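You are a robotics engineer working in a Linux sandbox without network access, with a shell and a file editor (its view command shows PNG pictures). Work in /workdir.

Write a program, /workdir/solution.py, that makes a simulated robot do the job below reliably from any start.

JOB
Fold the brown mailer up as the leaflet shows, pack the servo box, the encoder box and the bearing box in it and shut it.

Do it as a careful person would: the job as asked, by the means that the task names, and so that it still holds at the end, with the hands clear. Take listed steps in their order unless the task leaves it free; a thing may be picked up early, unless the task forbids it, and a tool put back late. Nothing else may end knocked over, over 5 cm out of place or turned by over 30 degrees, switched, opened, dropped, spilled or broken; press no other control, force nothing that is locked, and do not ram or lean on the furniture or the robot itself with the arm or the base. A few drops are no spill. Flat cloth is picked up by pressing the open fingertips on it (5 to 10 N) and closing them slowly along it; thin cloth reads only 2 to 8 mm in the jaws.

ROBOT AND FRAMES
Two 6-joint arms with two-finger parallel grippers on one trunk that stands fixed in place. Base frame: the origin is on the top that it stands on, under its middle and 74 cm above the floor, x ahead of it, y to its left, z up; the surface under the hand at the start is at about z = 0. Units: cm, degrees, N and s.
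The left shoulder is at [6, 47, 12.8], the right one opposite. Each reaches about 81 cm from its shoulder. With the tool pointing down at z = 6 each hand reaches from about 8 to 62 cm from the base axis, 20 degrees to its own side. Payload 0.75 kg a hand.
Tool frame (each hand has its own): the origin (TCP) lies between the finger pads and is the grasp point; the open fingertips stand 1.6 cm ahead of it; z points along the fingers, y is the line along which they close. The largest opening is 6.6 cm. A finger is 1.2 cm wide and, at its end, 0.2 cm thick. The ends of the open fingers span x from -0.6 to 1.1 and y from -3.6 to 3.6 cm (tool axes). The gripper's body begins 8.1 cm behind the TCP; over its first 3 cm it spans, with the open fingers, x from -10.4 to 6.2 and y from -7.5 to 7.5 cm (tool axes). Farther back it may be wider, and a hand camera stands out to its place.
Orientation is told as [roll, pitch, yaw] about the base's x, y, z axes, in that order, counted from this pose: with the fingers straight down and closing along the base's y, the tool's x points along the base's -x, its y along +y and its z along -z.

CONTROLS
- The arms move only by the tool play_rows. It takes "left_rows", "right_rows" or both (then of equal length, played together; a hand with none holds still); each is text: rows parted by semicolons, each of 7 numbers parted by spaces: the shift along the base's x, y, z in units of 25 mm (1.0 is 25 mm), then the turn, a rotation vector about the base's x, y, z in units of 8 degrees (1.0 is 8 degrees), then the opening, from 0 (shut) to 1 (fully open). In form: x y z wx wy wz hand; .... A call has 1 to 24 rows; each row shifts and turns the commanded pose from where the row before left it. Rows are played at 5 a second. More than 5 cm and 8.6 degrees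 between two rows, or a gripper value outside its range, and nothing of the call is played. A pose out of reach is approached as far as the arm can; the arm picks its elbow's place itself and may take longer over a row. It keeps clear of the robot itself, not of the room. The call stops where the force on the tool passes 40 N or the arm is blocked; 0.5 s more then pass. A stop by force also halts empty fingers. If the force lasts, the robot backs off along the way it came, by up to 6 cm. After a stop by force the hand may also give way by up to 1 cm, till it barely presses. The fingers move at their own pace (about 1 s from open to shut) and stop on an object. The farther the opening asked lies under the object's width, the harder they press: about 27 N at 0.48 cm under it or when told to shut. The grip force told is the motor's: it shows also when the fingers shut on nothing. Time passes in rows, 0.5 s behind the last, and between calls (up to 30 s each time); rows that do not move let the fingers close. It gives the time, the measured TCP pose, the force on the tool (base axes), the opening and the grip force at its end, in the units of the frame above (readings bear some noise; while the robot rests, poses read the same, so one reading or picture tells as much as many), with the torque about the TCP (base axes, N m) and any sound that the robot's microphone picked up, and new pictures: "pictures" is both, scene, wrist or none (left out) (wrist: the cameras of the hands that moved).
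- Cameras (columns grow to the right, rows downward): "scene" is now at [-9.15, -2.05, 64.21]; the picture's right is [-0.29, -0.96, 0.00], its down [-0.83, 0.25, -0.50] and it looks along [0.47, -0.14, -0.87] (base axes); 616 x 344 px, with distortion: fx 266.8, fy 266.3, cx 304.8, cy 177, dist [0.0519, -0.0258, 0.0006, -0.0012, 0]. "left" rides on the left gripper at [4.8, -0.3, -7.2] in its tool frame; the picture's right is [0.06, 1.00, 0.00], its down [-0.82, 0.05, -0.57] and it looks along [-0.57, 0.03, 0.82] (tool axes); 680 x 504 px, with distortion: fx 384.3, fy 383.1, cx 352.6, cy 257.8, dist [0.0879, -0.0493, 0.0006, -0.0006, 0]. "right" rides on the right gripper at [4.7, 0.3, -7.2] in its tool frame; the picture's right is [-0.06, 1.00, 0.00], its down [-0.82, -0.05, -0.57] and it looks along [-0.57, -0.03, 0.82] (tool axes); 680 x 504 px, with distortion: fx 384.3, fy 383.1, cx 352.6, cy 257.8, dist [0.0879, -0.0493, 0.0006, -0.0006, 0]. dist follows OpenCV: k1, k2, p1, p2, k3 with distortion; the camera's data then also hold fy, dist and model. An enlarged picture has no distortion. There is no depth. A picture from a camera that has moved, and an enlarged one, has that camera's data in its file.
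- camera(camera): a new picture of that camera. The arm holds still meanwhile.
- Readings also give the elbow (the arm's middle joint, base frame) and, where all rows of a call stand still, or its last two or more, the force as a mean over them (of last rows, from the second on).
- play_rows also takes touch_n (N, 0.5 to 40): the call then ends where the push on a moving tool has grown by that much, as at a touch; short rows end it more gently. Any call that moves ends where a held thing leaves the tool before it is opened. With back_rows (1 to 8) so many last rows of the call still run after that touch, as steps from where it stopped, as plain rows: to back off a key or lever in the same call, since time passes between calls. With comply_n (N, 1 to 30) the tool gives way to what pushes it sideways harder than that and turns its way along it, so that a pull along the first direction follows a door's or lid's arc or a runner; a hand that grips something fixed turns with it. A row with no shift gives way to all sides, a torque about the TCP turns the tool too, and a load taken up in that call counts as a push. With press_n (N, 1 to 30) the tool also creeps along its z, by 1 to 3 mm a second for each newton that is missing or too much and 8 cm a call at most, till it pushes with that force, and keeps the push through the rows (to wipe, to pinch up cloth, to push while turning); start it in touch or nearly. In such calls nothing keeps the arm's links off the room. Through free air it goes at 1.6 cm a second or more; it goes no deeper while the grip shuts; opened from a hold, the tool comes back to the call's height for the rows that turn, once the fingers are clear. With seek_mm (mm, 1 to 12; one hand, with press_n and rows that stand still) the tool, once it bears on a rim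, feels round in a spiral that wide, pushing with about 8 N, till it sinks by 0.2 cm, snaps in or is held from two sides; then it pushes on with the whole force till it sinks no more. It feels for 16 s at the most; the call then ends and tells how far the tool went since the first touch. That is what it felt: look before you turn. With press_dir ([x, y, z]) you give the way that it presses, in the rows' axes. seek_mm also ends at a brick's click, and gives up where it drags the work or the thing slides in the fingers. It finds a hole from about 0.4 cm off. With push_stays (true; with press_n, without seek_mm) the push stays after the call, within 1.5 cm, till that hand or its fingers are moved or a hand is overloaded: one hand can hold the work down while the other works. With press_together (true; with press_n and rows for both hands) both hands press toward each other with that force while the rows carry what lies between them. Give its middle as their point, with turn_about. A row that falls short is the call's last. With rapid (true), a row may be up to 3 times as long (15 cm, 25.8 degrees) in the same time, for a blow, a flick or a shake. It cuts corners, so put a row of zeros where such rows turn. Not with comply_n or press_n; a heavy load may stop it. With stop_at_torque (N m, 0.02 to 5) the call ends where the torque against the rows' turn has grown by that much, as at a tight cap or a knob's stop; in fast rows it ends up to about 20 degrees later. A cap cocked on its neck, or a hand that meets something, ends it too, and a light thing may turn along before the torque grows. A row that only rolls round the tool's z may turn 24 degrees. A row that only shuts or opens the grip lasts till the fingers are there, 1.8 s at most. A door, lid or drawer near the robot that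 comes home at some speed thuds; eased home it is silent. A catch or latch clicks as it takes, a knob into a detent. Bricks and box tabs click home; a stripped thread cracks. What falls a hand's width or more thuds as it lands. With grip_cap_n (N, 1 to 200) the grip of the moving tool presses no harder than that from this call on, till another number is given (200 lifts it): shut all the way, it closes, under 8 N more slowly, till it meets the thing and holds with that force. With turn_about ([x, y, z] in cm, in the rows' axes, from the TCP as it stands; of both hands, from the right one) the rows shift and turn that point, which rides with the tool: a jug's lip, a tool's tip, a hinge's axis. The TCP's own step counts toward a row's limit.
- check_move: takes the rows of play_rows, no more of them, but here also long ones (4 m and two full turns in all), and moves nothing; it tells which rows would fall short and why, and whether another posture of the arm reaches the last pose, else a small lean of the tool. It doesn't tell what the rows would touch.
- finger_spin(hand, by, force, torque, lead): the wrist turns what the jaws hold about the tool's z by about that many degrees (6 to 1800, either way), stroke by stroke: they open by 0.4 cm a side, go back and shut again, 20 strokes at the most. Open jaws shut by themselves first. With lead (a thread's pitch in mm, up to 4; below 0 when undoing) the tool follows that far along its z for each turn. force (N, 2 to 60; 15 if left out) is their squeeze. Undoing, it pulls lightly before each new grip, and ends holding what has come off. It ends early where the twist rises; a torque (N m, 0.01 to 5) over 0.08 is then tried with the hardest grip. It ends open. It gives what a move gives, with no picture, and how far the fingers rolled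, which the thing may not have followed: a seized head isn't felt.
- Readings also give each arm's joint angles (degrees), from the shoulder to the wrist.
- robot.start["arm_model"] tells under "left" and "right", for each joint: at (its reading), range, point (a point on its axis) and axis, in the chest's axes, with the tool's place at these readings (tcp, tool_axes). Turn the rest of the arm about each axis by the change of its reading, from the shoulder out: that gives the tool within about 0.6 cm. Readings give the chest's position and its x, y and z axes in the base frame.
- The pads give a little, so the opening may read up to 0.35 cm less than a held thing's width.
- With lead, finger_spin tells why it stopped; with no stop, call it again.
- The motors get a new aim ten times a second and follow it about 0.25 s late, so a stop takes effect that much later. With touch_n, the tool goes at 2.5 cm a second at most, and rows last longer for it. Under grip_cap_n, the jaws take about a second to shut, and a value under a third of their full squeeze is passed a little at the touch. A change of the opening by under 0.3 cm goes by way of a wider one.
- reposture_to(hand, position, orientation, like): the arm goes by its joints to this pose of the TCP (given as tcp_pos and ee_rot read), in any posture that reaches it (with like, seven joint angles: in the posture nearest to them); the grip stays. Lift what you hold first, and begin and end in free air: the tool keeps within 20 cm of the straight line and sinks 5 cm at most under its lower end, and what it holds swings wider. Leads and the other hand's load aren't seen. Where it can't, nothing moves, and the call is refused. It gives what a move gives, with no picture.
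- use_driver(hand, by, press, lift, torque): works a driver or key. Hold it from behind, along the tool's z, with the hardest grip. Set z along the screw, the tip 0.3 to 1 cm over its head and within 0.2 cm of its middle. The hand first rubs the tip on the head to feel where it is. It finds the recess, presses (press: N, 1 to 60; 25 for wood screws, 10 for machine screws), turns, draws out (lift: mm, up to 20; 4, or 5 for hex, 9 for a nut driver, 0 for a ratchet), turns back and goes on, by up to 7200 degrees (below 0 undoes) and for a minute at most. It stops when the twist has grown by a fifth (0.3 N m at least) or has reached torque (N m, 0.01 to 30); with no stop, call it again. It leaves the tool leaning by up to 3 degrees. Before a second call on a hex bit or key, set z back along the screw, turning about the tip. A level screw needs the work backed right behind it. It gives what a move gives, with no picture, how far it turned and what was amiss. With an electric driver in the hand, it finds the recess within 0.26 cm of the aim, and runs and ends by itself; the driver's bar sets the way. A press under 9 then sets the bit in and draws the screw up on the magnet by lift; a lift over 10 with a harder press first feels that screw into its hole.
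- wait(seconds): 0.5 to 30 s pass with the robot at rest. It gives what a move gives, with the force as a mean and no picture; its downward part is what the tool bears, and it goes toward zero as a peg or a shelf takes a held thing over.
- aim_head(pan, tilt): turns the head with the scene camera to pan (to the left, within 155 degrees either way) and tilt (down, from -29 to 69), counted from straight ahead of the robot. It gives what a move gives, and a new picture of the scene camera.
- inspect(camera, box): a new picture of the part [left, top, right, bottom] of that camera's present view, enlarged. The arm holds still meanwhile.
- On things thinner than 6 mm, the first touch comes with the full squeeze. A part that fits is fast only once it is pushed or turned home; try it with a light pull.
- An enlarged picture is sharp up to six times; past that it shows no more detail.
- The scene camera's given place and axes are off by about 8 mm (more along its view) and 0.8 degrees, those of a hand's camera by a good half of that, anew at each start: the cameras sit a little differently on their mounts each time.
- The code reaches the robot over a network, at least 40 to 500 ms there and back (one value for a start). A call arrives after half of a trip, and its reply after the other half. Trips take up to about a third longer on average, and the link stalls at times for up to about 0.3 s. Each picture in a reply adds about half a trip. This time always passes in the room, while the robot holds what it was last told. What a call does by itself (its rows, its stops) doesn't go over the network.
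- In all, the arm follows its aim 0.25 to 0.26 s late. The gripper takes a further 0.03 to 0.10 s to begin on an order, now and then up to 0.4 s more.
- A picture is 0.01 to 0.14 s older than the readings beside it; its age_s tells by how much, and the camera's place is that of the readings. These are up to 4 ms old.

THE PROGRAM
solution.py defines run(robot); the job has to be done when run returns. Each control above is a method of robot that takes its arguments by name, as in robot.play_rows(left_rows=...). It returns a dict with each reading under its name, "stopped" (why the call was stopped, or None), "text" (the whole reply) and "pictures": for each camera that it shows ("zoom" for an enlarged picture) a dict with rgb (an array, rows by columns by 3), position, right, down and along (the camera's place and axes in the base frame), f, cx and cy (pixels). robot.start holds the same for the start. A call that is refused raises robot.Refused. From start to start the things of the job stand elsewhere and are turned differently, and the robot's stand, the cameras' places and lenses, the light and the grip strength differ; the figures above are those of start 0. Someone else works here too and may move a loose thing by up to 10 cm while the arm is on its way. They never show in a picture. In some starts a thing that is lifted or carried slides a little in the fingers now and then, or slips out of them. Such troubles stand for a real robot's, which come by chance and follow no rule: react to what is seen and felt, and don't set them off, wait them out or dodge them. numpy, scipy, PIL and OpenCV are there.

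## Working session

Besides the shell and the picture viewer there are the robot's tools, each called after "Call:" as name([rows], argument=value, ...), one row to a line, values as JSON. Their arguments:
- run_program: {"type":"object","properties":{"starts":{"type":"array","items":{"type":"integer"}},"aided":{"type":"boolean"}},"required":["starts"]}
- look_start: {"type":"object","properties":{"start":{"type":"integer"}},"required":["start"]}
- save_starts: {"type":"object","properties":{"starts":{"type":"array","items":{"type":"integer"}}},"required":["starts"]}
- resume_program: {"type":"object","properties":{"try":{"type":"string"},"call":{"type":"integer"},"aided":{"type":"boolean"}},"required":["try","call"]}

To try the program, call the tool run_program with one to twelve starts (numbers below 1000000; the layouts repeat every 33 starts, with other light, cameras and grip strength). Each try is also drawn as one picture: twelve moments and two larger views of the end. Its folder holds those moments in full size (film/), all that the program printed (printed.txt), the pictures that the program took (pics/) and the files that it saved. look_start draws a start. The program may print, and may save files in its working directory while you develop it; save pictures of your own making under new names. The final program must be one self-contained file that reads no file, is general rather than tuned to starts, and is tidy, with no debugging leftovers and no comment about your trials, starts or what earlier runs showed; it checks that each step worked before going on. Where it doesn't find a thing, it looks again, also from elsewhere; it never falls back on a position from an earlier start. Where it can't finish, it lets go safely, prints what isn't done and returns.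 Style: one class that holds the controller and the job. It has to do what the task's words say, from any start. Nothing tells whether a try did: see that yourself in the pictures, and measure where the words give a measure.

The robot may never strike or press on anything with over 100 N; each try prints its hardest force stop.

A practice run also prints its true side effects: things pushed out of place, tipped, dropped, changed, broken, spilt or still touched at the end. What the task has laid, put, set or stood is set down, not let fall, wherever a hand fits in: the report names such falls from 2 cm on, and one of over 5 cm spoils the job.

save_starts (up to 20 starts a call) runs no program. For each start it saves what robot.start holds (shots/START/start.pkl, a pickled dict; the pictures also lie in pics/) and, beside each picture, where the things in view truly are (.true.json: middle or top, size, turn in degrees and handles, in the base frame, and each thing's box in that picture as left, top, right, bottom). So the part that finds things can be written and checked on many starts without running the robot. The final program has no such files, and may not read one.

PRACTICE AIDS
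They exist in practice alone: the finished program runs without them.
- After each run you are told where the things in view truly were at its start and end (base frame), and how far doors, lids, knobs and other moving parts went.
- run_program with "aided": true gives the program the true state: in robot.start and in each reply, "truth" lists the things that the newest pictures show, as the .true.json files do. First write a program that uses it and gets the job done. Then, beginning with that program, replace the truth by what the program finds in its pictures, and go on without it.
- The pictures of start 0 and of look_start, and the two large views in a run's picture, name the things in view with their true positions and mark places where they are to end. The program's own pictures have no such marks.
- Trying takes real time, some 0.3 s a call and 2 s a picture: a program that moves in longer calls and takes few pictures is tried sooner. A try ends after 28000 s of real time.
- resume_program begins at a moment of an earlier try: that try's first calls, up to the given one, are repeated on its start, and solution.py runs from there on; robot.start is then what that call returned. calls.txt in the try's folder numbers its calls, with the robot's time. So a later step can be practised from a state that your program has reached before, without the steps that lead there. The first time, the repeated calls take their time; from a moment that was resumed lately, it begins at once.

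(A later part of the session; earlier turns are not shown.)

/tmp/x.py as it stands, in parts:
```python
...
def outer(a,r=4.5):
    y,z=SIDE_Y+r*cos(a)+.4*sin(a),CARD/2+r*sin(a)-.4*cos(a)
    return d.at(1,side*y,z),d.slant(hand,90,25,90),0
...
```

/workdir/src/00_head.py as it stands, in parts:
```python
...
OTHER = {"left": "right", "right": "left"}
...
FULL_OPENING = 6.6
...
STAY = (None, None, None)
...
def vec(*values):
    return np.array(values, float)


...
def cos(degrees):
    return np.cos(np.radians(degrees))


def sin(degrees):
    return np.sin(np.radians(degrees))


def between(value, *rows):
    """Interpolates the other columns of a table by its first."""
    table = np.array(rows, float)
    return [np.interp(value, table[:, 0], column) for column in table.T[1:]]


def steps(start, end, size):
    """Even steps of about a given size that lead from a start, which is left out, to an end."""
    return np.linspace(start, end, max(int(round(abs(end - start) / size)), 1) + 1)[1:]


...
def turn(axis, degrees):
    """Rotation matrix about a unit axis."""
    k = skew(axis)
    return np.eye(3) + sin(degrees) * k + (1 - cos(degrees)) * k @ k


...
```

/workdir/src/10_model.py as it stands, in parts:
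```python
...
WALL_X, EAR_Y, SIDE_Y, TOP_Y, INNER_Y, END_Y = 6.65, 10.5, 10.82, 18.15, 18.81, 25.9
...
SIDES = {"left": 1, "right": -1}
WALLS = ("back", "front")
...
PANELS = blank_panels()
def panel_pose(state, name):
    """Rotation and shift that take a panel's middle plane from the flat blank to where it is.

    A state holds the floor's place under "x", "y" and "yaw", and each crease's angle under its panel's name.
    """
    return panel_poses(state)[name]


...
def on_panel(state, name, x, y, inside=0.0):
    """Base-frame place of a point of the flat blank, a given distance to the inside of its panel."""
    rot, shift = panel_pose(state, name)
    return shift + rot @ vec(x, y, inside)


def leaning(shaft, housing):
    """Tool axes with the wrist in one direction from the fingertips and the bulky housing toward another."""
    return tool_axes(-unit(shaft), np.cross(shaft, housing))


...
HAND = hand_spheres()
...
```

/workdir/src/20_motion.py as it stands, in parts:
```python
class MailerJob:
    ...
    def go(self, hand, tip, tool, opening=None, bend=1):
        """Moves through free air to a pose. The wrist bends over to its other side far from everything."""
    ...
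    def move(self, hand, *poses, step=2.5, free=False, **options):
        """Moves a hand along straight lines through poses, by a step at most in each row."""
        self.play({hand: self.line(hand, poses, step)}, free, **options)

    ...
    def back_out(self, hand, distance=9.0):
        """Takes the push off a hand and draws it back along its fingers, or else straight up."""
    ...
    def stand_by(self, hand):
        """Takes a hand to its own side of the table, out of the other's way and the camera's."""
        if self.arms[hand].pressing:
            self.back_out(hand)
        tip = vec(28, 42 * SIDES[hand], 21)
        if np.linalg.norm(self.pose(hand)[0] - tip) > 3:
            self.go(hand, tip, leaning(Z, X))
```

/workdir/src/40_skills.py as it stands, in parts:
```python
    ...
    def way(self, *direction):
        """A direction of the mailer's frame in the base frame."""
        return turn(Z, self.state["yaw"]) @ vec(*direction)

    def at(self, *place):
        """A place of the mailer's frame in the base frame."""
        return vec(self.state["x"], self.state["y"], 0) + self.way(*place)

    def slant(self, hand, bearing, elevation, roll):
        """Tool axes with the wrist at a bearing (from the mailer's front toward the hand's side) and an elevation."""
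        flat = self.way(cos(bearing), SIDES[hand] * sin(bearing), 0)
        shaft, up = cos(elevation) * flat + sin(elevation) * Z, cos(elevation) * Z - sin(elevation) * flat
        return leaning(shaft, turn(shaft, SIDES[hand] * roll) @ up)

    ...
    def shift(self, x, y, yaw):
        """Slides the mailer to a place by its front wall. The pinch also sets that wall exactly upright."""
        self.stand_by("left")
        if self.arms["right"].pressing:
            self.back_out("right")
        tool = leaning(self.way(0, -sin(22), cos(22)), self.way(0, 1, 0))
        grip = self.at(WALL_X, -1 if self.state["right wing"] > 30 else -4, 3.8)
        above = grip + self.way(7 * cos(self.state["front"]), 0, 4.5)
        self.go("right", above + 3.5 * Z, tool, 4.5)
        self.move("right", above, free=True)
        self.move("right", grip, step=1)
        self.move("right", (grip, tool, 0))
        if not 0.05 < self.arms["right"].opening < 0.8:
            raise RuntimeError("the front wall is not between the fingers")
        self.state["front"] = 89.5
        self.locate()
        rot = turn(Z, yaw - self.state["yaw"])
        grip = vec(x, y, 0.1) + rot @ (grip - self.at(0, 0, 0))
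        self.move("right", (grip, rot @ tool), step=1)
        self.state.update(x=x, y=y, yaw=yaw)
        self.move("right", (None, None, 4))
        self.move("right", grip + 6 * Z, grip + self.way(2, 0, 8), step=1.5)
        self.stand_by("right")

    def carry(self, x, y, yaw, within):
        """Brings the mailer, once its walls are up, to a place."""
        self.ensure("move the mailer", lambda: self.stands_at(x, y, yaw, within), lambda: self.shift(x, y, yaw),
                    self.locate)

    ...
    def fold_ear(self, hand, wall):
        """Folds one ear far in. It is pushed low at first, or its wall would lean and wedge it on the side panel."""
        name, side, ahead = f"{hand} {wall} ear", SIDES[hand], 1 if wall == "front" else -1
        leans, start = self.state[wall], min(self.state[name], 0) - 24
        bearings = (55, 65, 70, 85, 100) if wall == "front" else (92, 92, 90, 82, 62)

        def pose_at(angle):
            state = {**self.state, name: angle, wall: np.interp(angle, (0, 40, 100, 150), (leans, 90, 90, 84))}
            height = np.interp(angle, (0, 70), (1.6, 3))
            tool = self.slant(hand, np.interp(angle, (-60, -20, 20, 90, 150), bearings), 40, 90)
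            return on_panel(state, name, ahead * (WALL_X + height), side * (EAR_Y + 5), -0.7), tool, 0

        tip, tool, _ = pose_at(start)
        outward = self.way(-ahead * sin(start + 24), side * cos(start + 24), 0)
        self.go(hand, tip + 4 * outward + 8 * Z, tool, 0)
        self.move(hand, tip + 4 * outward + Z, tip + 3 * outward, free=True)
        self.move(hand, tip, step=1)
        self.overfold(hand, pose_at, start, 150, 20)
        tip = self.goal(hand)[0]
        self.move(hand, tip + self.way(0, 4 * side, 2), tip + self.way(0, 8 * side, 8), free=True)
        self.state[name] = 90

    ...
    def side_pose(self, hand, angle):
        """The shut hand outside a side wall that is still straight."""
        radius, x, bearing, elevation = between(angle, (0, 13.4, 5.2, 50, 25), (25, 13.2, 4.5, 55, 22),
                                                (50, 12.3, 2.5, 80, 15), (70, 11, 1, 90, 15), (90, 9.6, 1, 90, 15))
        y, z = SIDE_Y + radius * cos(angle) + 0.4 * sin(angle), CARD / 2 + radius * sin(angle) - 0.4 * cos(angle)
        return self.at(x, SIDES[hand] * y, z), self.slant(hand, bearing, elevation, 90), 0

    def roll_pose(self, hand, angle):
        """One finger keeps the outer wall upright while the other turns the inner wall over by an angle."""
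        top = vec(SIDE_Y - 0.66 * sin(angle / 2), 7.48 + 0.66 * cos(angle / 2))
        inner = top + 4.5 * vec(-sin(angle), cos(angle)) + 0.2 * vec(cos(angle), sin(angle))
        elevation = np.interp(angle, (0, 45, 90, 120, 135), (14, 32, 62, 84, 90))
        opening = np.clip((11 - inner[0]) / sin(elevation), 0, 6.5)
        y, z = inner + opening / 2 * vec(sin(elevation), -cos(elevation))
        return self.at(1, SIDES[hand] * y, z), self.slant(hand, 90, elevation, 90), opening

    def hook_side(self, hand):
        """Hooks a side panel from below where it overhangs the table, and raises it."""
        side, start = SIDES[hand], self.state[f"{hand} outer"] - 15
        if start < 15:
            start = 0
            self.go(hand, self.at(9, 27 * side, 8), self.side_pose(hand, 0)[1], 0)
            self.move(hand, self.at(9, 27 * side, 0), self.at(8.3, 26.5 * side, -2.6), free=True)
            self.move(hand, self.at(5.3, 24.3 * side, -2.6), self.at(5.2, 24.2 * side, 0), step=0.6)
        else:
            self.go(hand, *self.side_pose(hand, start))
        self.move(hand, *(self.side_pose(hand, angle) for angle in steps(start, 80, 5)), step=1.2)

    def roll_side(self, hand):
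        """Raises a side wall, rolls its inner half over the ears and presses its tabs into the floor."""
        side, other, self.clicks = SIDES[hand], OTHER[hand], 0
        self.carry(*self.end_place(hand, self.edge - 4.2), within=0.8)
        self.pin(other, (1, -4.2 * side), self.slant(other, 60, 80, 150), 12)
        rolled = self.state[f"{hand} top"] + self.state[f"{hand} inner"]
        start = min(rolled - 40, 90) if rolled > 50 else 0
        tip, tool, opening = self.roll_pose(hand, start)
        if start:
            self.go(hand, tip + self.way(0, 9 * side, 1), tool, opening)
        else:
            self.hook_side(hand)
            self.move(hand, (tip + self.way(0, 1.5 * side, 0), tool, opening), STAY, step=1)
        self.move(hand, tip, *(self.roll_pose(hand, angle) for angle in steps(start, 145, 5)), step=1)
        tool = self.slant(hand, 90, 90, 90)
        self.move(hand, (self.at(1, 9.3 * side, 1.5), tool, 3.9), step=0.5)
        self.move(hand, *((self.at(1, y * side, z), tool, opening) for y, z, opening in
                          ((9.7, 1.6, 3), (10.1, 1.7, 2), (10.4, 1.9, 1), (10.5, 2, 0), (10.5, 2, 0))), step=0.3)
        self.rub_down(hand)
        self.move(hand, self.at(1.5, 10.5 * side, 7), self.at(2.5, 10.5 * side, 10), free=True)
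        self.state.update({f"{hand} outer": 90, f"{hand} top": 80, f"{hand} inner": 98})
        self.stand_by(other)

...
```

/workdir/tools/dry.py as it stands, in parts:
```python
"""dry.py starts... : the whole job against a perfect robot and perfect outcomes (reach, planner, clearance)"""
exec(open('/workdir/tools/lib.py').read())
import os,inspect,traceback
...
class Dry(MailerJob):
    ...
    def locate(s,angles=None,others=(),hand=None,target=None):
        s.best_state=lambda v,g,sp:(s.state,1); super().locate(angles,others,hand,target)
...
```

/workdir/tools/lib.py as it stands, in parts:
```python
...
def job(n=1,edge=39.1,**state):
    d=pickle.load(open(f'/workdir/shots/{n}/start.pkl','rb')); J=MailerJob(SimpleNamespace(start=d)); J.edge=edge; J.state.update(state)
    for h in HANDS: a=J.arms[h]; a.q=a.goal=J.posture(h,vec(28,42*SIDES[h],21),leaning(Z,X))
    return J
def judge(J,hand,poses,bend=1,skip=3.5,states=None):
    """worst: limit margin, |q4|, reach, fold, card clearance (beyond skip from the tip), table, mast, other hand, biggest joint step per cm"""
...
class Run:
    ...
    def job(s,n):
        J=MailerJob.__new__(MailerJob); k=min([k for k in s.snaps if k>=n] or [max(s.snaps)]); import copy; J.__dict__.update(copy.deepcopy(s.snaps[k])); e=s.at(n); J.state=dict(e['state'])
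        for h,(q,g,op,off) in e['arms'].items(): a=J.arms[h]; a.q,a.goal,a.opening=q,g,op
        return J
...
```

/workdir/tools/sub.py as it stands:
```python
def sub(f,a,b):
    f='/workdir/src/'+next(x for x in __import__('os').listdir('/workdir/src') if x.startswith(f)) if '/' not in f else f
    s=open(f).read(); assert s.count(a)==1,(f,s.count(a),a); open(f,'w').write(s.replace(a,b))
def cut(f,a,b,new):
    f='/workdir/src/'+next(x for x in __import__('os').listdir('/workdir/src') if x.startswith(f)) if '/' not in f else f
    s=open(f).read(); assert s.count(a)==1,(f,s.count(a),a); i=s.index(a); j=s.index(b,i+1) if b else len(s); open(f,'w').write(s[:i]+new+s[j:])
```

```bash
cd /workdir && cat src/30_sight.py | sed -n 1,260p
```

```text
    # ---------------------------------------------------------------- seeing

    def look(self, camera, box=None):
        """Takes a picture, of a part of the camera's view if a box is given."""
        if box is None:
            return self.view(camera, self.call("camera", camera=camera)["pictures"][camera])
        return self.view(camera, self.call("inspect", camera=camera, box=box)["pictures"]["zoom"])

    def view(self, camera, picture):
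        """A picture made ready for measuring, with the camera's place on its mount and the arms that it shows."""
        rgb, focal = picture["rgb"], picture["f"]
        lens = np.array([[focal, 0, picture["cx"]], [0, picture.get("fy", focal), picture["cy"]], [0, 0, 1]])
        if picture.get("dist") is not None:
            rgb = cv2.undistort(rgb, lens, vec(*picture["dist"]))
        eye, axes = vec(*picture["position"]), np.column_stack([picture[key] for key in ("right", "down", "along")])
        joints = {hand: (arm.q, arm.opening) for hand, arm in self.arms.items()}
        view = SimpleNamespace(camera=camera, lens=lens, size=vec(*rgb.shape[1::-1]), rgb=rgb, maps=card_maps(rgb),
                               eye=eye, axes=axes, joints=joints)
        if camera in HANDS:
            tcp, tool = forward(self.arms[camera], self.arms[camera].q)[:2]
            view.eye, view.axes = (eye - tcp) @ tool, tool.T @ axes
        return view

    def camera_pose(self, view):
        """Where the camera truly was, and its axes."""
        mount = self.mounts[view.camera]
        eye, axes = view.eye + view.axes @ mount[:3], view.axes @ from_rotvec(mount[3:])
        if view.camera not in HANDS:
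            return eye, axes
        arm = self.arms[view.camera]
        tcp, tool = forward(arm, view.joints[view.camera][0] + arm.offsets)[:2]
        return tcp + tool @ eye, tool @ axes

    def project(self, view, points):
        """The pixels at which points show in a view."""
        eye, axes = self.camera_pose(view)
        seen = (points - eye) @ axes @ view.lens.T
        return seen[..., :2] / np.maximum(seen[..., 2:], 1e-3)

    def in_sight(self, view, points):
        """Which points lie in a picture and not behind the robot."""
        eye, pixels = self.camera_pose(view)[0], self.project(view, points)
        seen = np.all((pixels > 8) & (pixels < view.size - 8), axis=1)
        for hand, (q, opening) in view.joints.items():
            centres, radii = arm_spheres(self.arms[hand], q, opening)
            seen &= ~behind(eye, points, centres, radii + (0.3 if hand == view.camera else 0.7))
        return seen & ~behind(eye, points, np.linspace(vec(0, 0, 0), vec(-9, 0, 30), 12), np.linspace(5, 3, 12))

    def match(self, view, state, reach):
        """Finds the visible rims of the mailer in a picture, up to so many pixels from where a state puts them."""
        rots, shifts = stacked_poses(state)
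        eye = self.camera_pose(view)[0]
        normals, outs = rots[RIM_PANEL, :, 2], turned(rots[RIM_PANEL], RIM_OUT)
        places = turned(rots[RIM_PANEL], RIM_PLACE) + shifts[RIM_PANEL]
        aside = np.cross(np.cross(normals, outs), places - eye)
        aside *= (np.sign(dot(aside, outs)) / (np.linalg.norm(aside, axis=1) + 1e-9))[:, None]
        depth = np.linalg.norm(places - eye, axis=1)
        share, beyond = first_hit(eye, places + 0.55 * aside, rots, shifts)
        outline = np.isinf(share)
        seen = (first_hit(eye, places + 0.1 * aside, rots, shifts)[0] > 1 - 0.5 / depth) & self.in_sight(view, places)
        seen &= outline | (np.abs(dot(normals, rots[beyond, :, 2])) < 0.9)
        if seen.sum() < 10:
            return None
        face = (outline * np.sign(dot(normals, aside)) * CARD / 2)[seen, None]
        panels, local, outline = RIM_PANEL[seen], RIM_PLACE[seen] + face * Z, outline[seen]
        places = places[seen] + face * normals[seen]
        pixels = self.project(view, places)
        across = (self.project(view, places + 0.05 * np.cross(normals, outs)[seen]) - pixels) @ [[0, 1], [-1, 0]]
        across *= (np.sign(dot(across, self.project(view, places + 0.05 * aside[seen]) - pixels))
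                   / (np.linalg.norm(across, axis=1) + 1e-9))[:, None]
        offsets = np.arange(-reach - 2, reach + 2.1, 0.5)
        lines = pixels[:, None] + offsets[:, None] * across[:, None]
        brown, light = (sample(view.maps[name], lines) for name in ("brown", "light"))
        jumps = np.where(outline[:, None], (brown[:, :-8] - brown[:, 8:]) / 0.2,
                         np.abs(light[:, :-8] - light[:, 8:]) / 0.15 * (np.minimum(brown[:, :-8], brown[:, 8:]) > 0.3))
        best = (jumps * (1 - 0.3 * np.abs(offsets[4:-4]) / reach)).argmax(1)
        miss, found = offsets[best + 4], jumps[np.arange(len(best)), best] > 1
        lines = pixels[:, None] + (miss[:, None] + np.arange(-3.5, 3.6, 0.5))[..., None] * across[:, None]
        fall = np.maximum(-np.diff(sample(view.maps["warmth"], lines)), 0.01) ** 2
        miss = miss + outline * (fall @ np.arange(-3.25, 3.3, 0.5)) / fall.sum(1)
        close = found & (np.abs(miss) < 1.5 + 0.12 * view.lens[0, 0] / depth[seen])
        spacing = 0.45 * view.lens[0, 0] / depth[seen]
        share = 1 / np.maximum(1.5 - cdist(pixels, pixels) / spacing[:, None], 0).sum(1) * 2.5
        return SimpleNamespace(view=view, panels=panels[found], local=local[found], across=across[found],
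                               pixels=(pixels + miss[:, None] * across)[found],
                               weight=(share * np.where(outline, 1, 0.4))[found],
                               score=share @ np.where(outline, 2.0 * close - 1, 0.7 * close - 0.25),
                               support=share @ (close & outline) / max(share @ outline, 1))

    def fit(self, views, state, unknowns, reaches=(28, 20, 12, 6, 4)):
        """Adjusts unknowns, each (holder, key, expected value, spread), till the mailer's rims match the views."""
        def misses():
            rots, shifts = stacked_poses(state)
            return np.concatenate([dot(self.project(m.view, turned(rots[m.panels], m.local) + shifts[m.panels])
                                       - m.pixels, m.across) for m in matches])

        for reach in reaches:
            matches = [m for m in (self.match(view, state, reach) for view in views) if m]
            if not matches:
                return -np.inf, 0.0
            miss, weight, slopes = misses(), np.concatenate([m.weight for m in matches]) / 9, []
            for holder, key, _, spread in unknowns:
                holder[key] += 0.01 * spread
                slopes.append((misses() - miss) / 0.01)
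                holder[key] -= 0.01 * spread
            slopes, step = np.array(slopes), np.zeros(len(unknowns))
            strain = vec(*((holder[key] - expected) / spread for holder, key, expected, spread in unknowns))
            for scale in reach * vec(0.6, 0.4, 0.3, 0.25, 0.25):
                weighted = slopes * weight / (1 + ((miss + step @ slopes) / scale) ** 2)
                step = np.linalg.solve(weighted @ slopes.T + np.eye(len(step)), -weighted @ miss - strain)
            for (holder, key, _, spread), change in zip(unknowns, step):
                holder[key] += change * spread
        return sum(m.score for m in matches), np.mean([m.support for m in matches])

    def misfit(self, view, state):
        """How many points of a grid over a picture are brown where a state has no card, or the other way round."""
        eye, axes = self.camera_pose(view)
        pixels = np.stack(np.meshgrid(*(np.arange(10, size - 10, 11) for size in view.size)), axis=-1)
        rays = np.c_[pixels.reshape(-1, 2), np.ones(pixels.size // 2)] @ np.linalg.inv(view.lens).T @ axes.T
        points = eye + rays * (eye[2] / np.maximum(-rays[:, 2:], 0.1))
        card = np.isfinite(first_hit(eye, points, *stacked_poses(state))[0])
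        return np.sum((card != (sample(view.maps["brown"], pixels).ravel() > 0.27)) & self.in_sight(view, points))

    def best_state(self, views, guesses, spreads):
        """Of several guesses at the mailer's state, each fitted to the views, the best, and how well it fits."""
        fits = []
        for guess in guesses:
            state = {**self.state, **guess}
            unknowns = [(state, key, state[key], spread) for key, spread in spreads.items()]
            score, support = self.fit(views, state, unknowns)
            fits.append((score - sum(self.misfit(view, state) for view in views), support, state))
        _, support, state = max(fits, key=lambda fit: fit[0])
        return state, support

    def plan_view(self, view, name, middle, yaw, height, half, cell):
        """A colour map as it would look from straight above: rows along a frame's y, columns along its x."""
        y, x = np.meshgrid(*(np.arange(-round(size / cell), round(size / cell) + 1) * cell for size in half[::-1]),
                           indexing="ij")
        points = np.stack([x, y, 0 * x], axis=-1) @ turn(Z, yaw).T + vec(*middle[:2], height)
        pixels = self.project(view, points)
        return sample(view.maps[name], pixels), points, np.all((pixels > 0) & (pixels < view.size), axis=2)

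    def spot_blank(self, view):
        """Finds the flat blank in a view of the table."""
        brown, points, seen = self.plan_view(view, "brown", (15, 0), 0, CARD, (32, 60), 0.5)
        card = cv2.morphologyEx(((brown > 0.3) & seen).astype(np.uint8), cv2.MORPH_OPEN, np.ones((7, 7)))
        count, labels, stats, _ = cv2.connectedComponentsWithStats(card)
        if count < 2:
            return self.state, 0.0
        x, y, _ = points[labels == 1 + stats[1:, cv2.CC_STAT_AREA].argmax()].mean(0)
        guesses = [dict(x=x + 4 * cos(yaw), y=y + 4 * sin(yaw), yaw=yaw) for yaw in range(-180, 180, 15)]
        return self.best_state([view], guesses, dict(x=10, y=10, yaw=30))

    def spot_edge(self, view):
        """How far ahead the table's front edge lies, or None if a view does not show it."""
        light, points, seen = self.plan_view(view, "light", (40, 0), 0, 0, (16, 52), 0.1)
        brown = self.plan_view(view, "brown", (40, 0), 0, 0, (16, 52), 0.1)[0]
        values = np.exp(light)
        rise = (values[:, 8:] - values[:, :-8]) * (seen & (brown < 0.2))[:, :-8]
        rise *= (light[:, 8:] - light[:, :-8] > 0.25) & (brown[:, 8:] < 0.2)
        best = rise.argmax(1)
        marks = points[np.arange(len(best)), best + 4][rise.max(1) > 0]
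        if len(marks) < 150:
            return None
        ahead = marks[(cdist(marks[:, :1], marks[:, :1]) < 0.4).sum(1).argmax(), 0]
        near = np.abs(marks[:, 0] - ahead) < 0.6
        return np.median(marks[near, 0]) if near.sum() > 150 else None

    def match_top(self, view, box, near):
        """The place and turn near a point at which a view looks most like a small box's top."""
        templates = label_template(box.length, box.width, 0.12)

        def placed(yaw):
            light, points, _ = self.plan_view(view, "light", near, yaw, near[2], (7.5, 5.5), 0.12)
            tint = np.clip(self.plan_view(view, box.colour, near, yaw, near[2], (7.5, 5.5), 0.12)[0], 0, 0.4)
            likeness = sum(cv2.matchTemplate(image, template, cv2.TM_CCOEFF_NORMED) / 2
                           for image, template in zip((light, tint), templates))
            cell = np.add(np.unravel_index(likeness.argmax(), likeness.shape), np.array(templates[0].shape) // 2)
            return SimpleNamespace(place=points[tuple(cell)] * vec(1, 1, 0), yaw=yaw, likeness=likeness.max())

        rough = max(map(placed, range(0, 360, 10)), key=lambda match: match.likeness)
        return max(map(placed, rough.yaw + np.arange(-7, 8)), key=lambda match: match.likeness)

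    def spot_box(self, view, name, middle, half, floor=0.0, least=0.55):
        """The place and turn of a small box that lies within a half length and width of a point, or None."""
        box, matches = BOXES[name], []
        view.maps[box.colour] = colour_map(view.rgb, box.colour)
        tint, points, seen = self.plan_view(view, box.colour, middle, 0, floor + box.height, half, 0.25)
        tint = cv2.blur(np.clip(tint, 0, 0.5) * seen, (9, 9))
        while tint.max() > 0.09 and len(matches) < 3:
            peak = points[np.unravel_index(tint.argmax(), tint.shape)]
            matches.append(self.match_top(view, box, peak))
            tint[np.linalg.norm(points - peak, axis=2) < 5] = 0
        return max((match for match in matches if match.likeness > least), key=lambda m: m.likeness, default=None)

    def camera_unknowns(self, camera):
        """What is not known of a camera's place: the errors of its mount and of the joints that carry it."""
        if camera == "scene":
            return [(self.mounts[camera], i, 0.0, spread) for i, spread in enumerate((0.8, 0.8, 1.2, 0.8, 0.8, 0.8))]
        return ([(self.mounts[camera], i, 0.0, spread) for i, spread in enumerate((0.3, 0.3, 0.4, 0.5, 0.5, 0.5))]
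                + [(self.arms[camera].offsets, i, 0.0, spread) for i, spread in enumerate((1, 1, 1, 2.5, 2.5, 2.5))])

    def fit_hand(self, views):
        """Fits a hand's errors to its pictures of the flat blank, from several guesses at its newest picture's aim."""
        hand = views[-1].camera
        mount, offsets = self.mounts[hand], self.arms[hand].offsets
        before, fits = (mount.copy(), offsets.copy()), []
        for tilt, pan in [(0, 0)] if len(views) > 2 else [(a, b) for a in (0, -6, 6) for b in (0, -6, 6)]:
            mount[:], offsets[:] = before[0] + vec(0, 0, 0, tilt, pan, 0), before[1]
            fits.append((*self.fit(views, self.state, self.camera_unknowns(hand), (40, 30, 20, 12, 8)),
                         mount.copy(), offsets.copy()))
        _, _, mount[:], offsets[:] = max(fits, key=lambda fit: fit[0])

    def look_at(self, points):
        """Takes a picture of the part of the scene camera's view that holds given points."""
        pixels = self.project(self.overview, points)
        middle = (pixels.min(0) + pixels.max(0)) / 2
        half = np.minimum(np.maximum(np.ptp(pixels, axis=0) / 2 + 22, (130, 73)), self.overview.size / 2)
        middle = np.clip(middle, half, self.overview.size - half)
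        return self.look("scene", [int(value) for value in (*(middle - half), *(middle + half))])

    def rim(self):
        """Points along the rims of the mailer as it stands now."""
        rots, shifts = stacked_poses(self.state)
        return turned(rots[RIM_PANEL], RIM_PLACE) + shifts[RIM_PANEL]

    def viewpoint(self, hand, target, direction, distance, roll):
        """The pose that puts a hand's camera at a distance from a target, which then shows above the fingertips."""
        tool = leaning(direction, turn(direction, roll) @ -Z) @ turn(Y, 20)
        return target + distance * direction + tool @ (TIP * Z - self.cameras[hand].eye), tool

    def peer(self, hand, target, directions, distance):
        """Takes a picture of a target with a hand's camera, from the easiest of several directions."""
        poses = [self.viewpoint(hand, target, unit(direction), distance, roll)
                 for direction in directions for roll in range(-150, 181, 30)]
        here = self.goal(hand)[1]
        self.go(hand, *max(poses, key=lambda pose: min(self.ease(hand, *pose, FULL_OPENING), 4)
                           - np.linalg.norm(to_rotvec(pose[1] @ here.T)) / 200), FULL_OPENING)
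        return self.look(hand)

    def locate(self, angles=None, others=(), hand=None, target=None):
        """Measures where the mailer stands, and the angles named, each given with its expected value and spread.

        Other guesses may be given beside the expected one. With a hand, that one's camera looks at a target too.
        """
        angles = angles or {}
        self.state.update({name: expected for name, (expected, _) in angles.items()})
        sagging = "lid" if self.state["left inner"] > 60 else "back"
        spreads = {"x": 4, "y": 4, "yaw": 12, sagging: 3, **{name: spread for name, (_, spread) in angles.items()}}
        views = []
        if hand:
            ways = [self.way(x, SIDES[hand] * y, z) for x, y, z in ((0.5, 0.6, 0.8), (0.3, 0.7, 0.8), (0.6, 0.45, 0.7))]
            views.append(self.peer(hand, target, ways, 26))
        views.append(self.look_at(self.rim()))
        state, support = self.best_state(views, [{}, *others], spreads)
        if support < 0.8:
            state, support = self.search(views + [self.look("scene")], [{}, *others], spreads)
        if support < 0.5:
            raise RuntimeError("the mailer is not seen as it should be")
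```

```bash
cd /workdir && cat > /tmp/earpath.py <<'E'
exec(open('/workdir/tools/lib.py').read())
def gap(J,hand,pose,state,name):
    tip,tool,op=pose; c=tip+(HAND[:,:3]+np.outer(HAND[:,4],op*Y))@tool.T; r=HAND[:,3]
    rot,sh=panel_pose(state,name); loc=(c-sh)@rot; P=PANELS[name].outline.astype(np.float32)
    d2=np.array([max(0,-cv2.pointPolygonTest(P,(float(a),float(b)),True)) for a,b in loc[:,:2]])
    d=np.hypot(d2,loc[:,2])-r-.15; return d.min()
for hand in ('right','left'):
  side=SIDES[hand]
  for wall in WALLS:
    ahead=1 if wall=='front' else -1; name=f'{hand} {wall} ear'
    for leans,ear0 in ((82,-33),(88,-25),(78,-45)) if wall=='back' else ((90,-36),(82,-45)):
        J=job(1,39,x=31,y=-2.5*side,yaw=-3*side,back=84,front=90); J.state.update({wall:leans,name:ear0})
        bearings = (55, 65, 70, 85, 100) if wall == "front" else (92, 92, 90, 82, 62)
        def pose_at(angle,low):
            state = {**J.state, name: angle, wall: np.interp(angle, (0, 40, 100, 150), (leans, 90, 90, 84))}
            height = np.interp(angle, (0, 70), (low, 3))
            tool = J.slant(hand, np.interp(angle, (-60, -20, 20, 90, 150), bearings), 40, 90)
            return on_panel(state, name, ahead * (WALL_X + height), side * (EAR_Y + 5), -0.7), tool, 0
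        out=f'{hand} {wall} {leans} {ear0}:'
        for tag,low in (('old3',3),('old1.6',1.6),('new',1.6)):
            if tag!='new':
                start=ear0-24; tip,tool,_=pose_at(start,low); o=J.way(-ahead*sin(ear0),side*cos(ear0),0); pts=[tip+4*o+8*Z,tip+4*o+Z,tip+3*o,tip]
            else:
                start=ear0; tip,tool,_=pose_at(start,low); o=J.way(ahead,0,0); pts=[tip+4*o+8*Z+J.way(0,2*side,0),tip+4*o+Z,tip+3.5*o]
            path=[(a+(b-a)*s,tool,0) for a,b in zip(pts,pts[1:]) for s in np.linspace(0,1,6)]
            arc=[pose_at(a,low) for a in np.arange(start,150,5)]
            j=judge(J,hand,path+arc)
            out+=' | %s ear %.1f wing %.1f/%.1f side %.1f m %s'%(tag,min(gap(J,hand,p,J.state,name) for p in path),min(gap(J,hand,p,J.state,hand+' wing') for p in path),min(gap(J,hand,p,J.state,hand+' wing') for p in arc),min(gap(J,hand,p,J.state,hand+' outer') for p in path+arc),j and (j['q4'],j['reach'],j['fold'],j['table']))
        print(out.replace('np.float64',''))
E
python3 /tmp/earpath.py
```

```text
right back 82 -33: | old3 ear -0.4 wing 0.3/0.3 side 2.6 m ((28.4), (41.6), (150.8), (3.1)) | old1.6 ear -0.4 wing 0.3/0.3 side 1.2 m ((28.6), (41.6), (151.1), (1.7)) | new ear 1.6 wing 3.0/0.9 side 1.2 m ((27.5), (41.5), (149.2), (1.9))
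right back 88 -25: | old3 ear 0.2 wing 1.3/1.3 side 2.6 m ((30.6), (41.4), (150.4), (3.6)) | old1.6 ear -0.2 wing 1.3/1.3 side 1.2 m ((31.1), (41.4), (150.9), (2.2)) | new ear 2.1 wing 3.8/1.5 side 1.2 m ((28.8), (41.3), (148.8), (2.3))
right back 78 -45: | old3 ear -0.8 wing -0.4/-0.5 side 2.5 m ((24.8), (41.4), (150.0), (2.7)) | old1.6 ear -0.8 wing -0.4/-0.5 side 1.2 m ((25.3), (41.4), (150.1), (1.3)) | new ear 1.1 wing 2.5/0.2 side 1.1 m ((25.6), (41.3), (149.0), (1.5))
right front 90 -36: | old3 ear 1.1 wing 18.7/3.4 side 2.6 m ((29.7), (55.5), (116.1), (3.8)) | old1.6 ear 1.0 wing 19.0/3.4 side 1.3 m ((29.7), (55.2), (116.1), (3.0)) | new ear 2.7 wing 21.1/3.4 side 1.3 m ((28.8), (53.8), (116.1), (3.0))
right front 82 -45: | old3 ear 0.4 wing 19.4/3.4 side 2.6 m ((29.5), (56.7), (116.1), (3.8)) | old1.6 ear 0.1 wing 19.4/3.4 side 1.2 m ((29.5), (56.3), (116.1), (2.9)) | new ear 2.3 wing 21.8/3.4 side 1.2 m ((29.7), (55.2), (116.1), (2.9))
left back 82 -33: | old3 ear -0.4 wing 0.3/0.3 side 2.6 m ((28.3), (41.6), (150.8), (3.1)) | old1.6 ear -0.4 wing 0.3/0.3 side 1.2 m ((28.6), (41.6), (151.1), (1.7)) | new ear 1.6 wing 3.0/0.9 side 1.2 m ((27.5), (41.5), (149.2), (1.9))
left back 88 -25: | old3 ear 0.2 wing 1.3/1.3 side 2.6 m ((30.6), (41.4), (150.4), (3.6)) | old1.6 ear -0.2 wing 1.3/1.3 side 1.2 m ((31.1), (41.4), (150.9), (2.2)) | new ear 2.1 wing 3.8/1.5 side 1.2 m ((28.8), (41.3), (148.8), (2.3))
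left back 78 -45: | old3 ear -0.8 wing -0.4/-0.5 side 2.5 m ((24.8), (41.4), (150.0), (2.7)) | old1.6 ear -0.8 wing -0.4/-0.5 side 1.2 m ((25.3), (41.4), (150.1), (1.3)) | new ear 1.1 wing 2.5/0.2 side 1.1 m ((25.6), (41.3), (149.0), (1.5))
left front 90 -36: | old3 ear 1.1 wing 18.7/3.4 side 2.6 m ((29.7), (55.5), (116.1), (3.8)) | old1.6 ear 1.0 wing 19.0/3.4 side 1.3 m ((29.7), (55.2), (116.1), (3.0)) | new ear 2.7 wing 21.1/3.4 side 1.3 m ((28.8), (53.8), (116.1), (3.0))
left front 82 -45: | old3 ear 0.4 wing 19.4/3.4 side 2.6 m ((29.5), (56.8), (116.1), (3.8)) | old1.6 ear 0.1 wing 19.4/3.4 side 1.2 m ((29.5), (56.3), (116.1), (2.9)) | new ear 2.3 wing 21.8/3.4 side 1.2 m ((29.7), (55.2), (116.1), (2.9))
```

```bash
cd /workdir && cat tools/sub.py && cat > /tmp/e.py <<'E'
exec(open('/workdir/tools/sub.py').read())
sub('40','''min(self.state[name], 0) - 24
''','''min(self.state[name], 0)
''')
sub('40','''        outward = self.way(-ahead * sin(start + 24), side * cos(start + 24), 0)
        self.go(hand, tip + 4 * outward + 8 * Z, tool, 0)
        self.move(hand, tip + 4 * outward + Z, tip + 3 * outward, free=True)
''','''        self.go(hand, tip + self.way(4 * ahead, 2 * side, 8), tool, 0)
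        self.move(hand, tip + self.way(4 * ahead, 0, 1), tip + self.way(3.5 * ahead, 0, 0), free=True)
''')
sub('40','''        """One finger keeps the outer wall upright while the other turns the inner wall over by an angle."""
''','''        """One finger turns the inner wall over by an angle. The other gets below the top and backs the outer wall."""
''')
sub('40','''        elevation = np.interp(angle, (0, 45, 90, 120, 135), (14, 32, 62, 84, 90))
        opening = np.clip((11 - inner[0]) / sin(elevation), 0, 6.5)
''','''        elevation, outer = between(angle, (0, 14, 12), (30, 26, 12), (45, 32, 11), (90, 62, 11), (120, 84, 11),
                                   (135, 90, 11))
        opening = np.clip((outer - inner[0]) / sin(elevation), 0, 6.5)
''')
sub('40','''        self.move(hand, *(self.side_pose(hand, angle) for angle in steps(start, 80, 5)), step=1.2)
''','''        self.move(hand, *(self.side_pose(hand, angle) for angle in steps(start, 80, 5)), step=1.2)
        tip, tool, opening = self.roll_pose(hand, 0)
        self.move(hand, (tip + self.way(0, 1.5 * side, 0), tool, opening), STAY, STAY, step=1)

    def prop_side(self, hand):
        """Pushes a side wall that has sprung back half rolled upright again, by its outer wall."""
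        side = SIDES[hand]
        self.go(hand, self.at(1, 21.5 * side, 8), self.slant(hand, 90, 14, 90), FULL_OPENING)
        self.move(hand, self.at(1, 18 * side, 7.2), self.at(1, 10.6 * side, 7.2), step=0.7)
''')
cut('40','''        rolled = self.state[f"{hand} top"]''','''        tool = self.slant(hand, 90, 90, 90)''','''        bent = self.state[f"{hand} top"] + self.state[f"{hand} inner"] > 25
        if bent:
            self.prop_side(hand)
        else:
            self.hook_side(hand)
        self.move(hand, *(self.roll_pose(hand, angle) for angle in range(30 if bent else 0, 146, 5)), step=1)
''')
cut('40','''        self.stand_by("left")
        if self.arms["right"].pressing:''','''    def carry(''','''        hand = "left" if self.state["y"] > 7 else "right"
        side = SIDES[hand]
        self.stand_by(OTHER[hand])
        if self.arms[hand].pressing:
            self.back_out(hand)
        tool = leaning(self.way(0, side * sin(22), cos(22)), self.way(0, -side, 0))
        grip = self.at(WALL_X, side * (1 if self.state[f"{hand} wing"] > 30 else 4), 3.8)
        above = grip + self.way(7 * cos(self.state["front"]), 0, 4.5)
        self.go(hand, above + 3.5 * Z, tool, 4.5)
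        self.move(hand, above, free=True)
        self.move(hand, grip, step=1)
        self.move(hand, (grip, tool, 0))
        if not 0.05 < self.arms[hand].opening < 0.8:
            raise RuntimeError("the front wall is not between the fingers")
        self.state["front"] = 89.5
        self.locate()
        rot = turn(Z, yaw - self.state["yaw"])
        grip = vec(x, y, 0.1) + rot @ (grip - self.at(0, 0, 0))
        self.move(hand, (grip, rot @ tool), step=1)
        self.state.update(x=x, y=y, yaw=yaw)
        self.move(hand, (None, None, 4))
        self.move(hand, grip + 6 * Z, grip + self.way(2, 0, 8), step=1.5)
        self.stand_by(hand)

''')
E
python3 /tmp/e.py && diff old/src6/40_skills.py src/40_skills.py; cat tools/dry.py | head -70
```

```text
def sub(f,a,b):
    f='/workdir/src/'+next(x for x in __import__('os').listdir('/workdir/src') if x.startswith(f)) if '/' not in f else f
    s=open(f).read(); assert s.count(a)==1,(f,s.count(a),a); open(f,'w').write(s.replace(a,b))
def cut(f,a,b,new):
    f='/workdir/src/'+next(x for x in __import__('os').listdir('/workdir/src') if x.startswith(f)) if '/' not in f else f
    s=open(f).read(); assert s.count(a)==1,(f,s.count(a),a); i=s.index(a); j=s.index(b,i+1) if b else len(s); open(f,'w').write(s[:i]+new+s[j:])
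133,137c133,139
<         self.stand_by("left")
<         if self.arms["right"].pressing:
<             self.back_out("right")
<         tool = leaning(self.way(0, -sin(22), cos(22)), self.way(0, 1, 0))
<         grip = self.at(WALL_X, -1 if self.state["right wing"] > 30 else -4, 3.8)
---
>         hand = "left" if self.state["y"] > 7 else "right"
>         side = SIDES[hand]
>         self.stand_by(OTHER[hand])
>         if self.arms[hand].pressing:
>             self.back_out(hand)
>         tool = leaning(self.way(0, side * sin(22), cos(22)), self.way(0, -side, 0))
>         grip = self.at(WALL_X, side * (1 if self.state[f"{hand} wing"] > 30 else 4), 3.8)
139,143c141,145
<         self.go("right", above + 3.5 * Z, tool, 4.5)
<         self.move("right", above, free=True)
<         self.move("right", grip, step=1)
<         self.move("right", (grip, tool, 0))
<         if not 0.05 < self.arms["right"].opening < 0.8:
---
>         self.go(hand, above + 3.5 * Z, tool, 4.5)
>         self.move(hand, above, free=True)
>         self.move(hand, grip, step=1)
>         self.move(hand, (grip, tool, 0))
>         if not 0.05 < self.arms[hand].opening < 0.8:
149c151
<         self.move("right", (grip, rot @ tool), step=1)
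---
>         self.move(hand, (grip, rot @ tool), step=1)
151,153c153,155
<         self.move("right", (None, None, 4))
<         self.move("right", grip + 6 * Z, grip + self.way(2, 0, 8), step=1.5)
<         self.stand_by("right")
---
>         self.move(hand, (None, None, 4))
>         self.move(hand, grip + 6 * Z, grip + self.way(2, 0, 8), step=1.5)
>         self.stand_by(hand)
301c303
<         leans, start = self.state[wall], min(self.state[name], 0) - 24
---
>         leans, start = self.state[wall], min(self.state[name], 0)
311,313c313,314
<         outward = self.way(-ahead * sin(start + 24), side * cos(start + 24), 0)
<         self.go(hand, tip + 4 * outward + 8 * Z, tool, 0)
<         self.move(hand, tip + 4 * outward + Z, tip + 3 * outward, free=True)
---
>         self.go(hand, tip + self.way(4 * ahead, 2 * side, 8), tool, 0)
>         self.move(hand, tip + self.way(4 * ahead, 0, 1), tip + self.way(3.5 * ahead, 0, 0), free=True)
368c369
<         """One finger keeps the outer wall upright while the other turns the inner wall over by an angle."""
---
>         """One finger turns the inner wall over by an angle. The other gets below the top and backs the outer wall."""
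371,372c372,374
<         elevation = np.interp(angle, (0, 45, 90, 120, 135), (14, 32, 62, 84, 90))
<         opening = np.clip((11 - inner[0]) / sin(elevation), 0, 6.5)
---
>         elevation, outer = between(angle, (0, 14, 12), (30, 26, 12), (45, 32, 11), (90, 62, 11), (120, 84, 11),
>                                    (135, 90, 11))
>         opening = np.clip((outer - inner[0]) / sin(elevation), 0, 6.5)
386a389,396
>         tip, tool, opening = self.roll_pose(hand, 0)
>         self.move(hand, (tip + self.way(0, 1.5 * side, 0), tool, opening), STAY, STAY, step=1)
> 
>     def prop_side(self, hand):
>         """Pushes a side wall that has sprung back half rolled upright again, by its outer wall."""
>         side = SIDES[hand]
>         self.go(hand, self.at(1, 21.5 * side, 8), self.slant(hand, 90, 14, 90), FULL_OPENING)
>         self.move(hand, self.at(1, 18 * side, 7.2), self.at(1, 10.6 * side, 7.2), step=0.7)
393,397c403,405
<         rolled = self.state[f"{hand} top"] + self.state[f"{hand} inner"]
<         start = min(rolled - 40, 90) if rolled > 50 else 0
<         tip, tool, opening = self.roll_pose(hand, start)
<         if start:
<             self.go(hand, tip + self.way(0, 9 * side, 1), tool, opening)
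---
>         bent = self.state[f"{hand} top"] + self.state[f"{hand} inner"] > 25
>         if bent:
>             self.prop_side(hand)
400,401c408
<             self.move(hand, (tip + self.way(0, 1.5 * side, 0), tool, opening), STAY, step=1)
<         self.move(hand, tip, *(self.roll_pose(hand, angle) for angle in steps(start, 145, 5)), step=1)
---
>         self.move(hand, *(self.roll_pose(hand, angle) for angle in range(30 if bent else 0, 146, 5)), step=1)
"""dry.py starts... : the whole job against a perfect robot and perfect outcomes (reach, planner, clearance)"""
exec(open('/workdir/tools/lib.py').read())
import os,inspect,traceback
EDGES=dict(enumerate((39.9,39.1,39.3,39.5,34.4,39.1,38.3,34.3,39.2,38.7,34,33.8,39.1,38.9,38.7,39.3,39.5,38.9,33.6,38.8)))
SAID=set()
class Dry(MailerJob):
    def __init__(s,n):
        d=pickle.load(open(f'/workdir/shots/{n}/start.pkl','rb')); super().__init__(SimpleNamespace(start=d)); s.n=n; s.calls=s.pics=0; s.said=set()
        T=json.load(open(glob.glob(f'/workdir/shots/{n}/pics/*scene.true.json')[0])); s.T=T if isinstance(T,list) else T.get('things',T)
        s.boxes={t['name']:SimpleNamespace(place=vec(*t['centre'][:2],0),yaw=t['yaw']) for t in s.T if t['name'] in BOXES}
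    def who(s): return [f.function for f in inspect.stack(0)[2:9] if f.function not in('call','play','move','<lambda>','act','ensure')][:2]
    def call(s,name,**a):
        s.calls+=1
        if name=='reposture_to': s.arms[a['hand']].q=np.array(a['like'])[JOINTS]
        if name=='aim_head': return s.robot.start
    def look(s,c,box=None): s.pics+=1
    def look_at(s,p): s.pics+=1
    def play(s,paths,free=False,**o):
        if o.get("grip_cap_n"): s.clicks=2
        s.sum=getattr(s,'sum',0)+sum(np.abs(q).sum()+op for p in paths.values() for q,op in p)+free+len(repr(o))
        for h,p in paths.items():
            a=s.arms[h]; qs=np.array([q for q,_ in p]); reach=max(np.linalg.norm(forward(a,q)[2][4]-a.points[1]) for q in qs); w=[]
            if reach>56.5 and 'stand_by' not in s.who(): w+=['reach %.0f'%reach]
            if np.abs(qs[:,4]).min()<11.5: w+=['q4 %.0f'%np.abs(qs[:,4]).min()]
            if qs[:,2].max()>162: w+=['folded %.0f'%qs[:,2].max()]
            if np.abs(np.diff(np.vstack([a.q,qs]),axis=0)).max()>17: w+=['jump']
            b=s.arms[OTHER[h]]; C,R=arm_spheres(b,b.q,b.opening); g=m=99
            for q,op in p[::2]+p[-1:]:
                c,r=arm_spheres(a,q,op); g=min(g,(cdist(c,C)-R-r[:,None]).min()); m=min(m,(np.hypot(c[:,0],c[:,1])-r).min())
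            if g<.5 and len(paths)==1: w+=['hands %.1f'%g]
            if m<4.5: w+=['mast %.1f'%m]
            if w and (h,*s.who(),w[0][:4]) not in SAID: SAID.add((h,*s.who(),w[0][:4])); print('  ',s.n,h,s.who(),*w,qs[-1].round())
            if os.environ.get('V'): print('     ',h,s.who(),len(p),qs[-1].round())
            a.q=a.goal=p[-1][0]; a.asked=a.opening=p[-1][1]
            if a.asked==0: a.opening=BOXES[s.held].width if a.loaded or 'pick' in s.who() else .3 if "shift" in [f.function for f in inspect.stack(0)[:10]] else 0
        s.calls+=(len(p)+23)//24
    def prepare(s):
        s.cameras={h:s.view(h,s.robot.start['pictures'][h]) for h in HANDS}; s.state=true_state(s.T,s.state)
        for h in HANDS: s.stand_by(h)
        if os.environ.get('CAL'):
            for h in HANDS:
                for p in s.calibration_poses(h,9): s.go(h,*p,6.6)
                s.stand_by(h)
        s.edge=float(os.environ.get("EDGE") or EDGES[s.n])
    def locate(s,angles=None,others=(),hand=None,target=None):
        s.best_state=lambda v,g,sp:(s.state,1); super().locate(angles,others,hand,target)
    def find_boxes(s,names): s.pics+=1; return {n:s.boxes[n] for n in names}
    def spot_box(s,v,name,*a,**k): return s.boxes[name]
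    def pick(s,hand,name,*a): s.held=name; return super().pick(hand,name,*a)
    def draw_out(s,*a): print("  ",s.n,"draw_out"); return super().draw_out(*a)
    def set_down(s,hand,tip,*a):
        super().set_down(hand,tip,*a); y=s.pose(hand)[1][:,1]; s.boxes[s.held]=SimpleNamespace(place=tip*vec(1,1,0),yaw=np.degrees(np.arctan2(y[1],y[0]))+90)
    def ensure(s,what,done,act,measure,**k):
        def w():
            try: act()
            except RuntimeError as e: print('  ',s.n,'TROUBLE',what,e,[f.name for f in traceback.extract_tb(e.__traceback__)][1:6]); raise
        super().ensure(what,done,w,measure,**k)
for n in map(int,sys.argv[1:]):
    t=time.time(); J=Dry(n); J.run(); print(n,'calls',J.calls,'pics',J.pics,'sum %.3f'%J.sum,'%.0fs'%(time.time()-t),flush=True)
```

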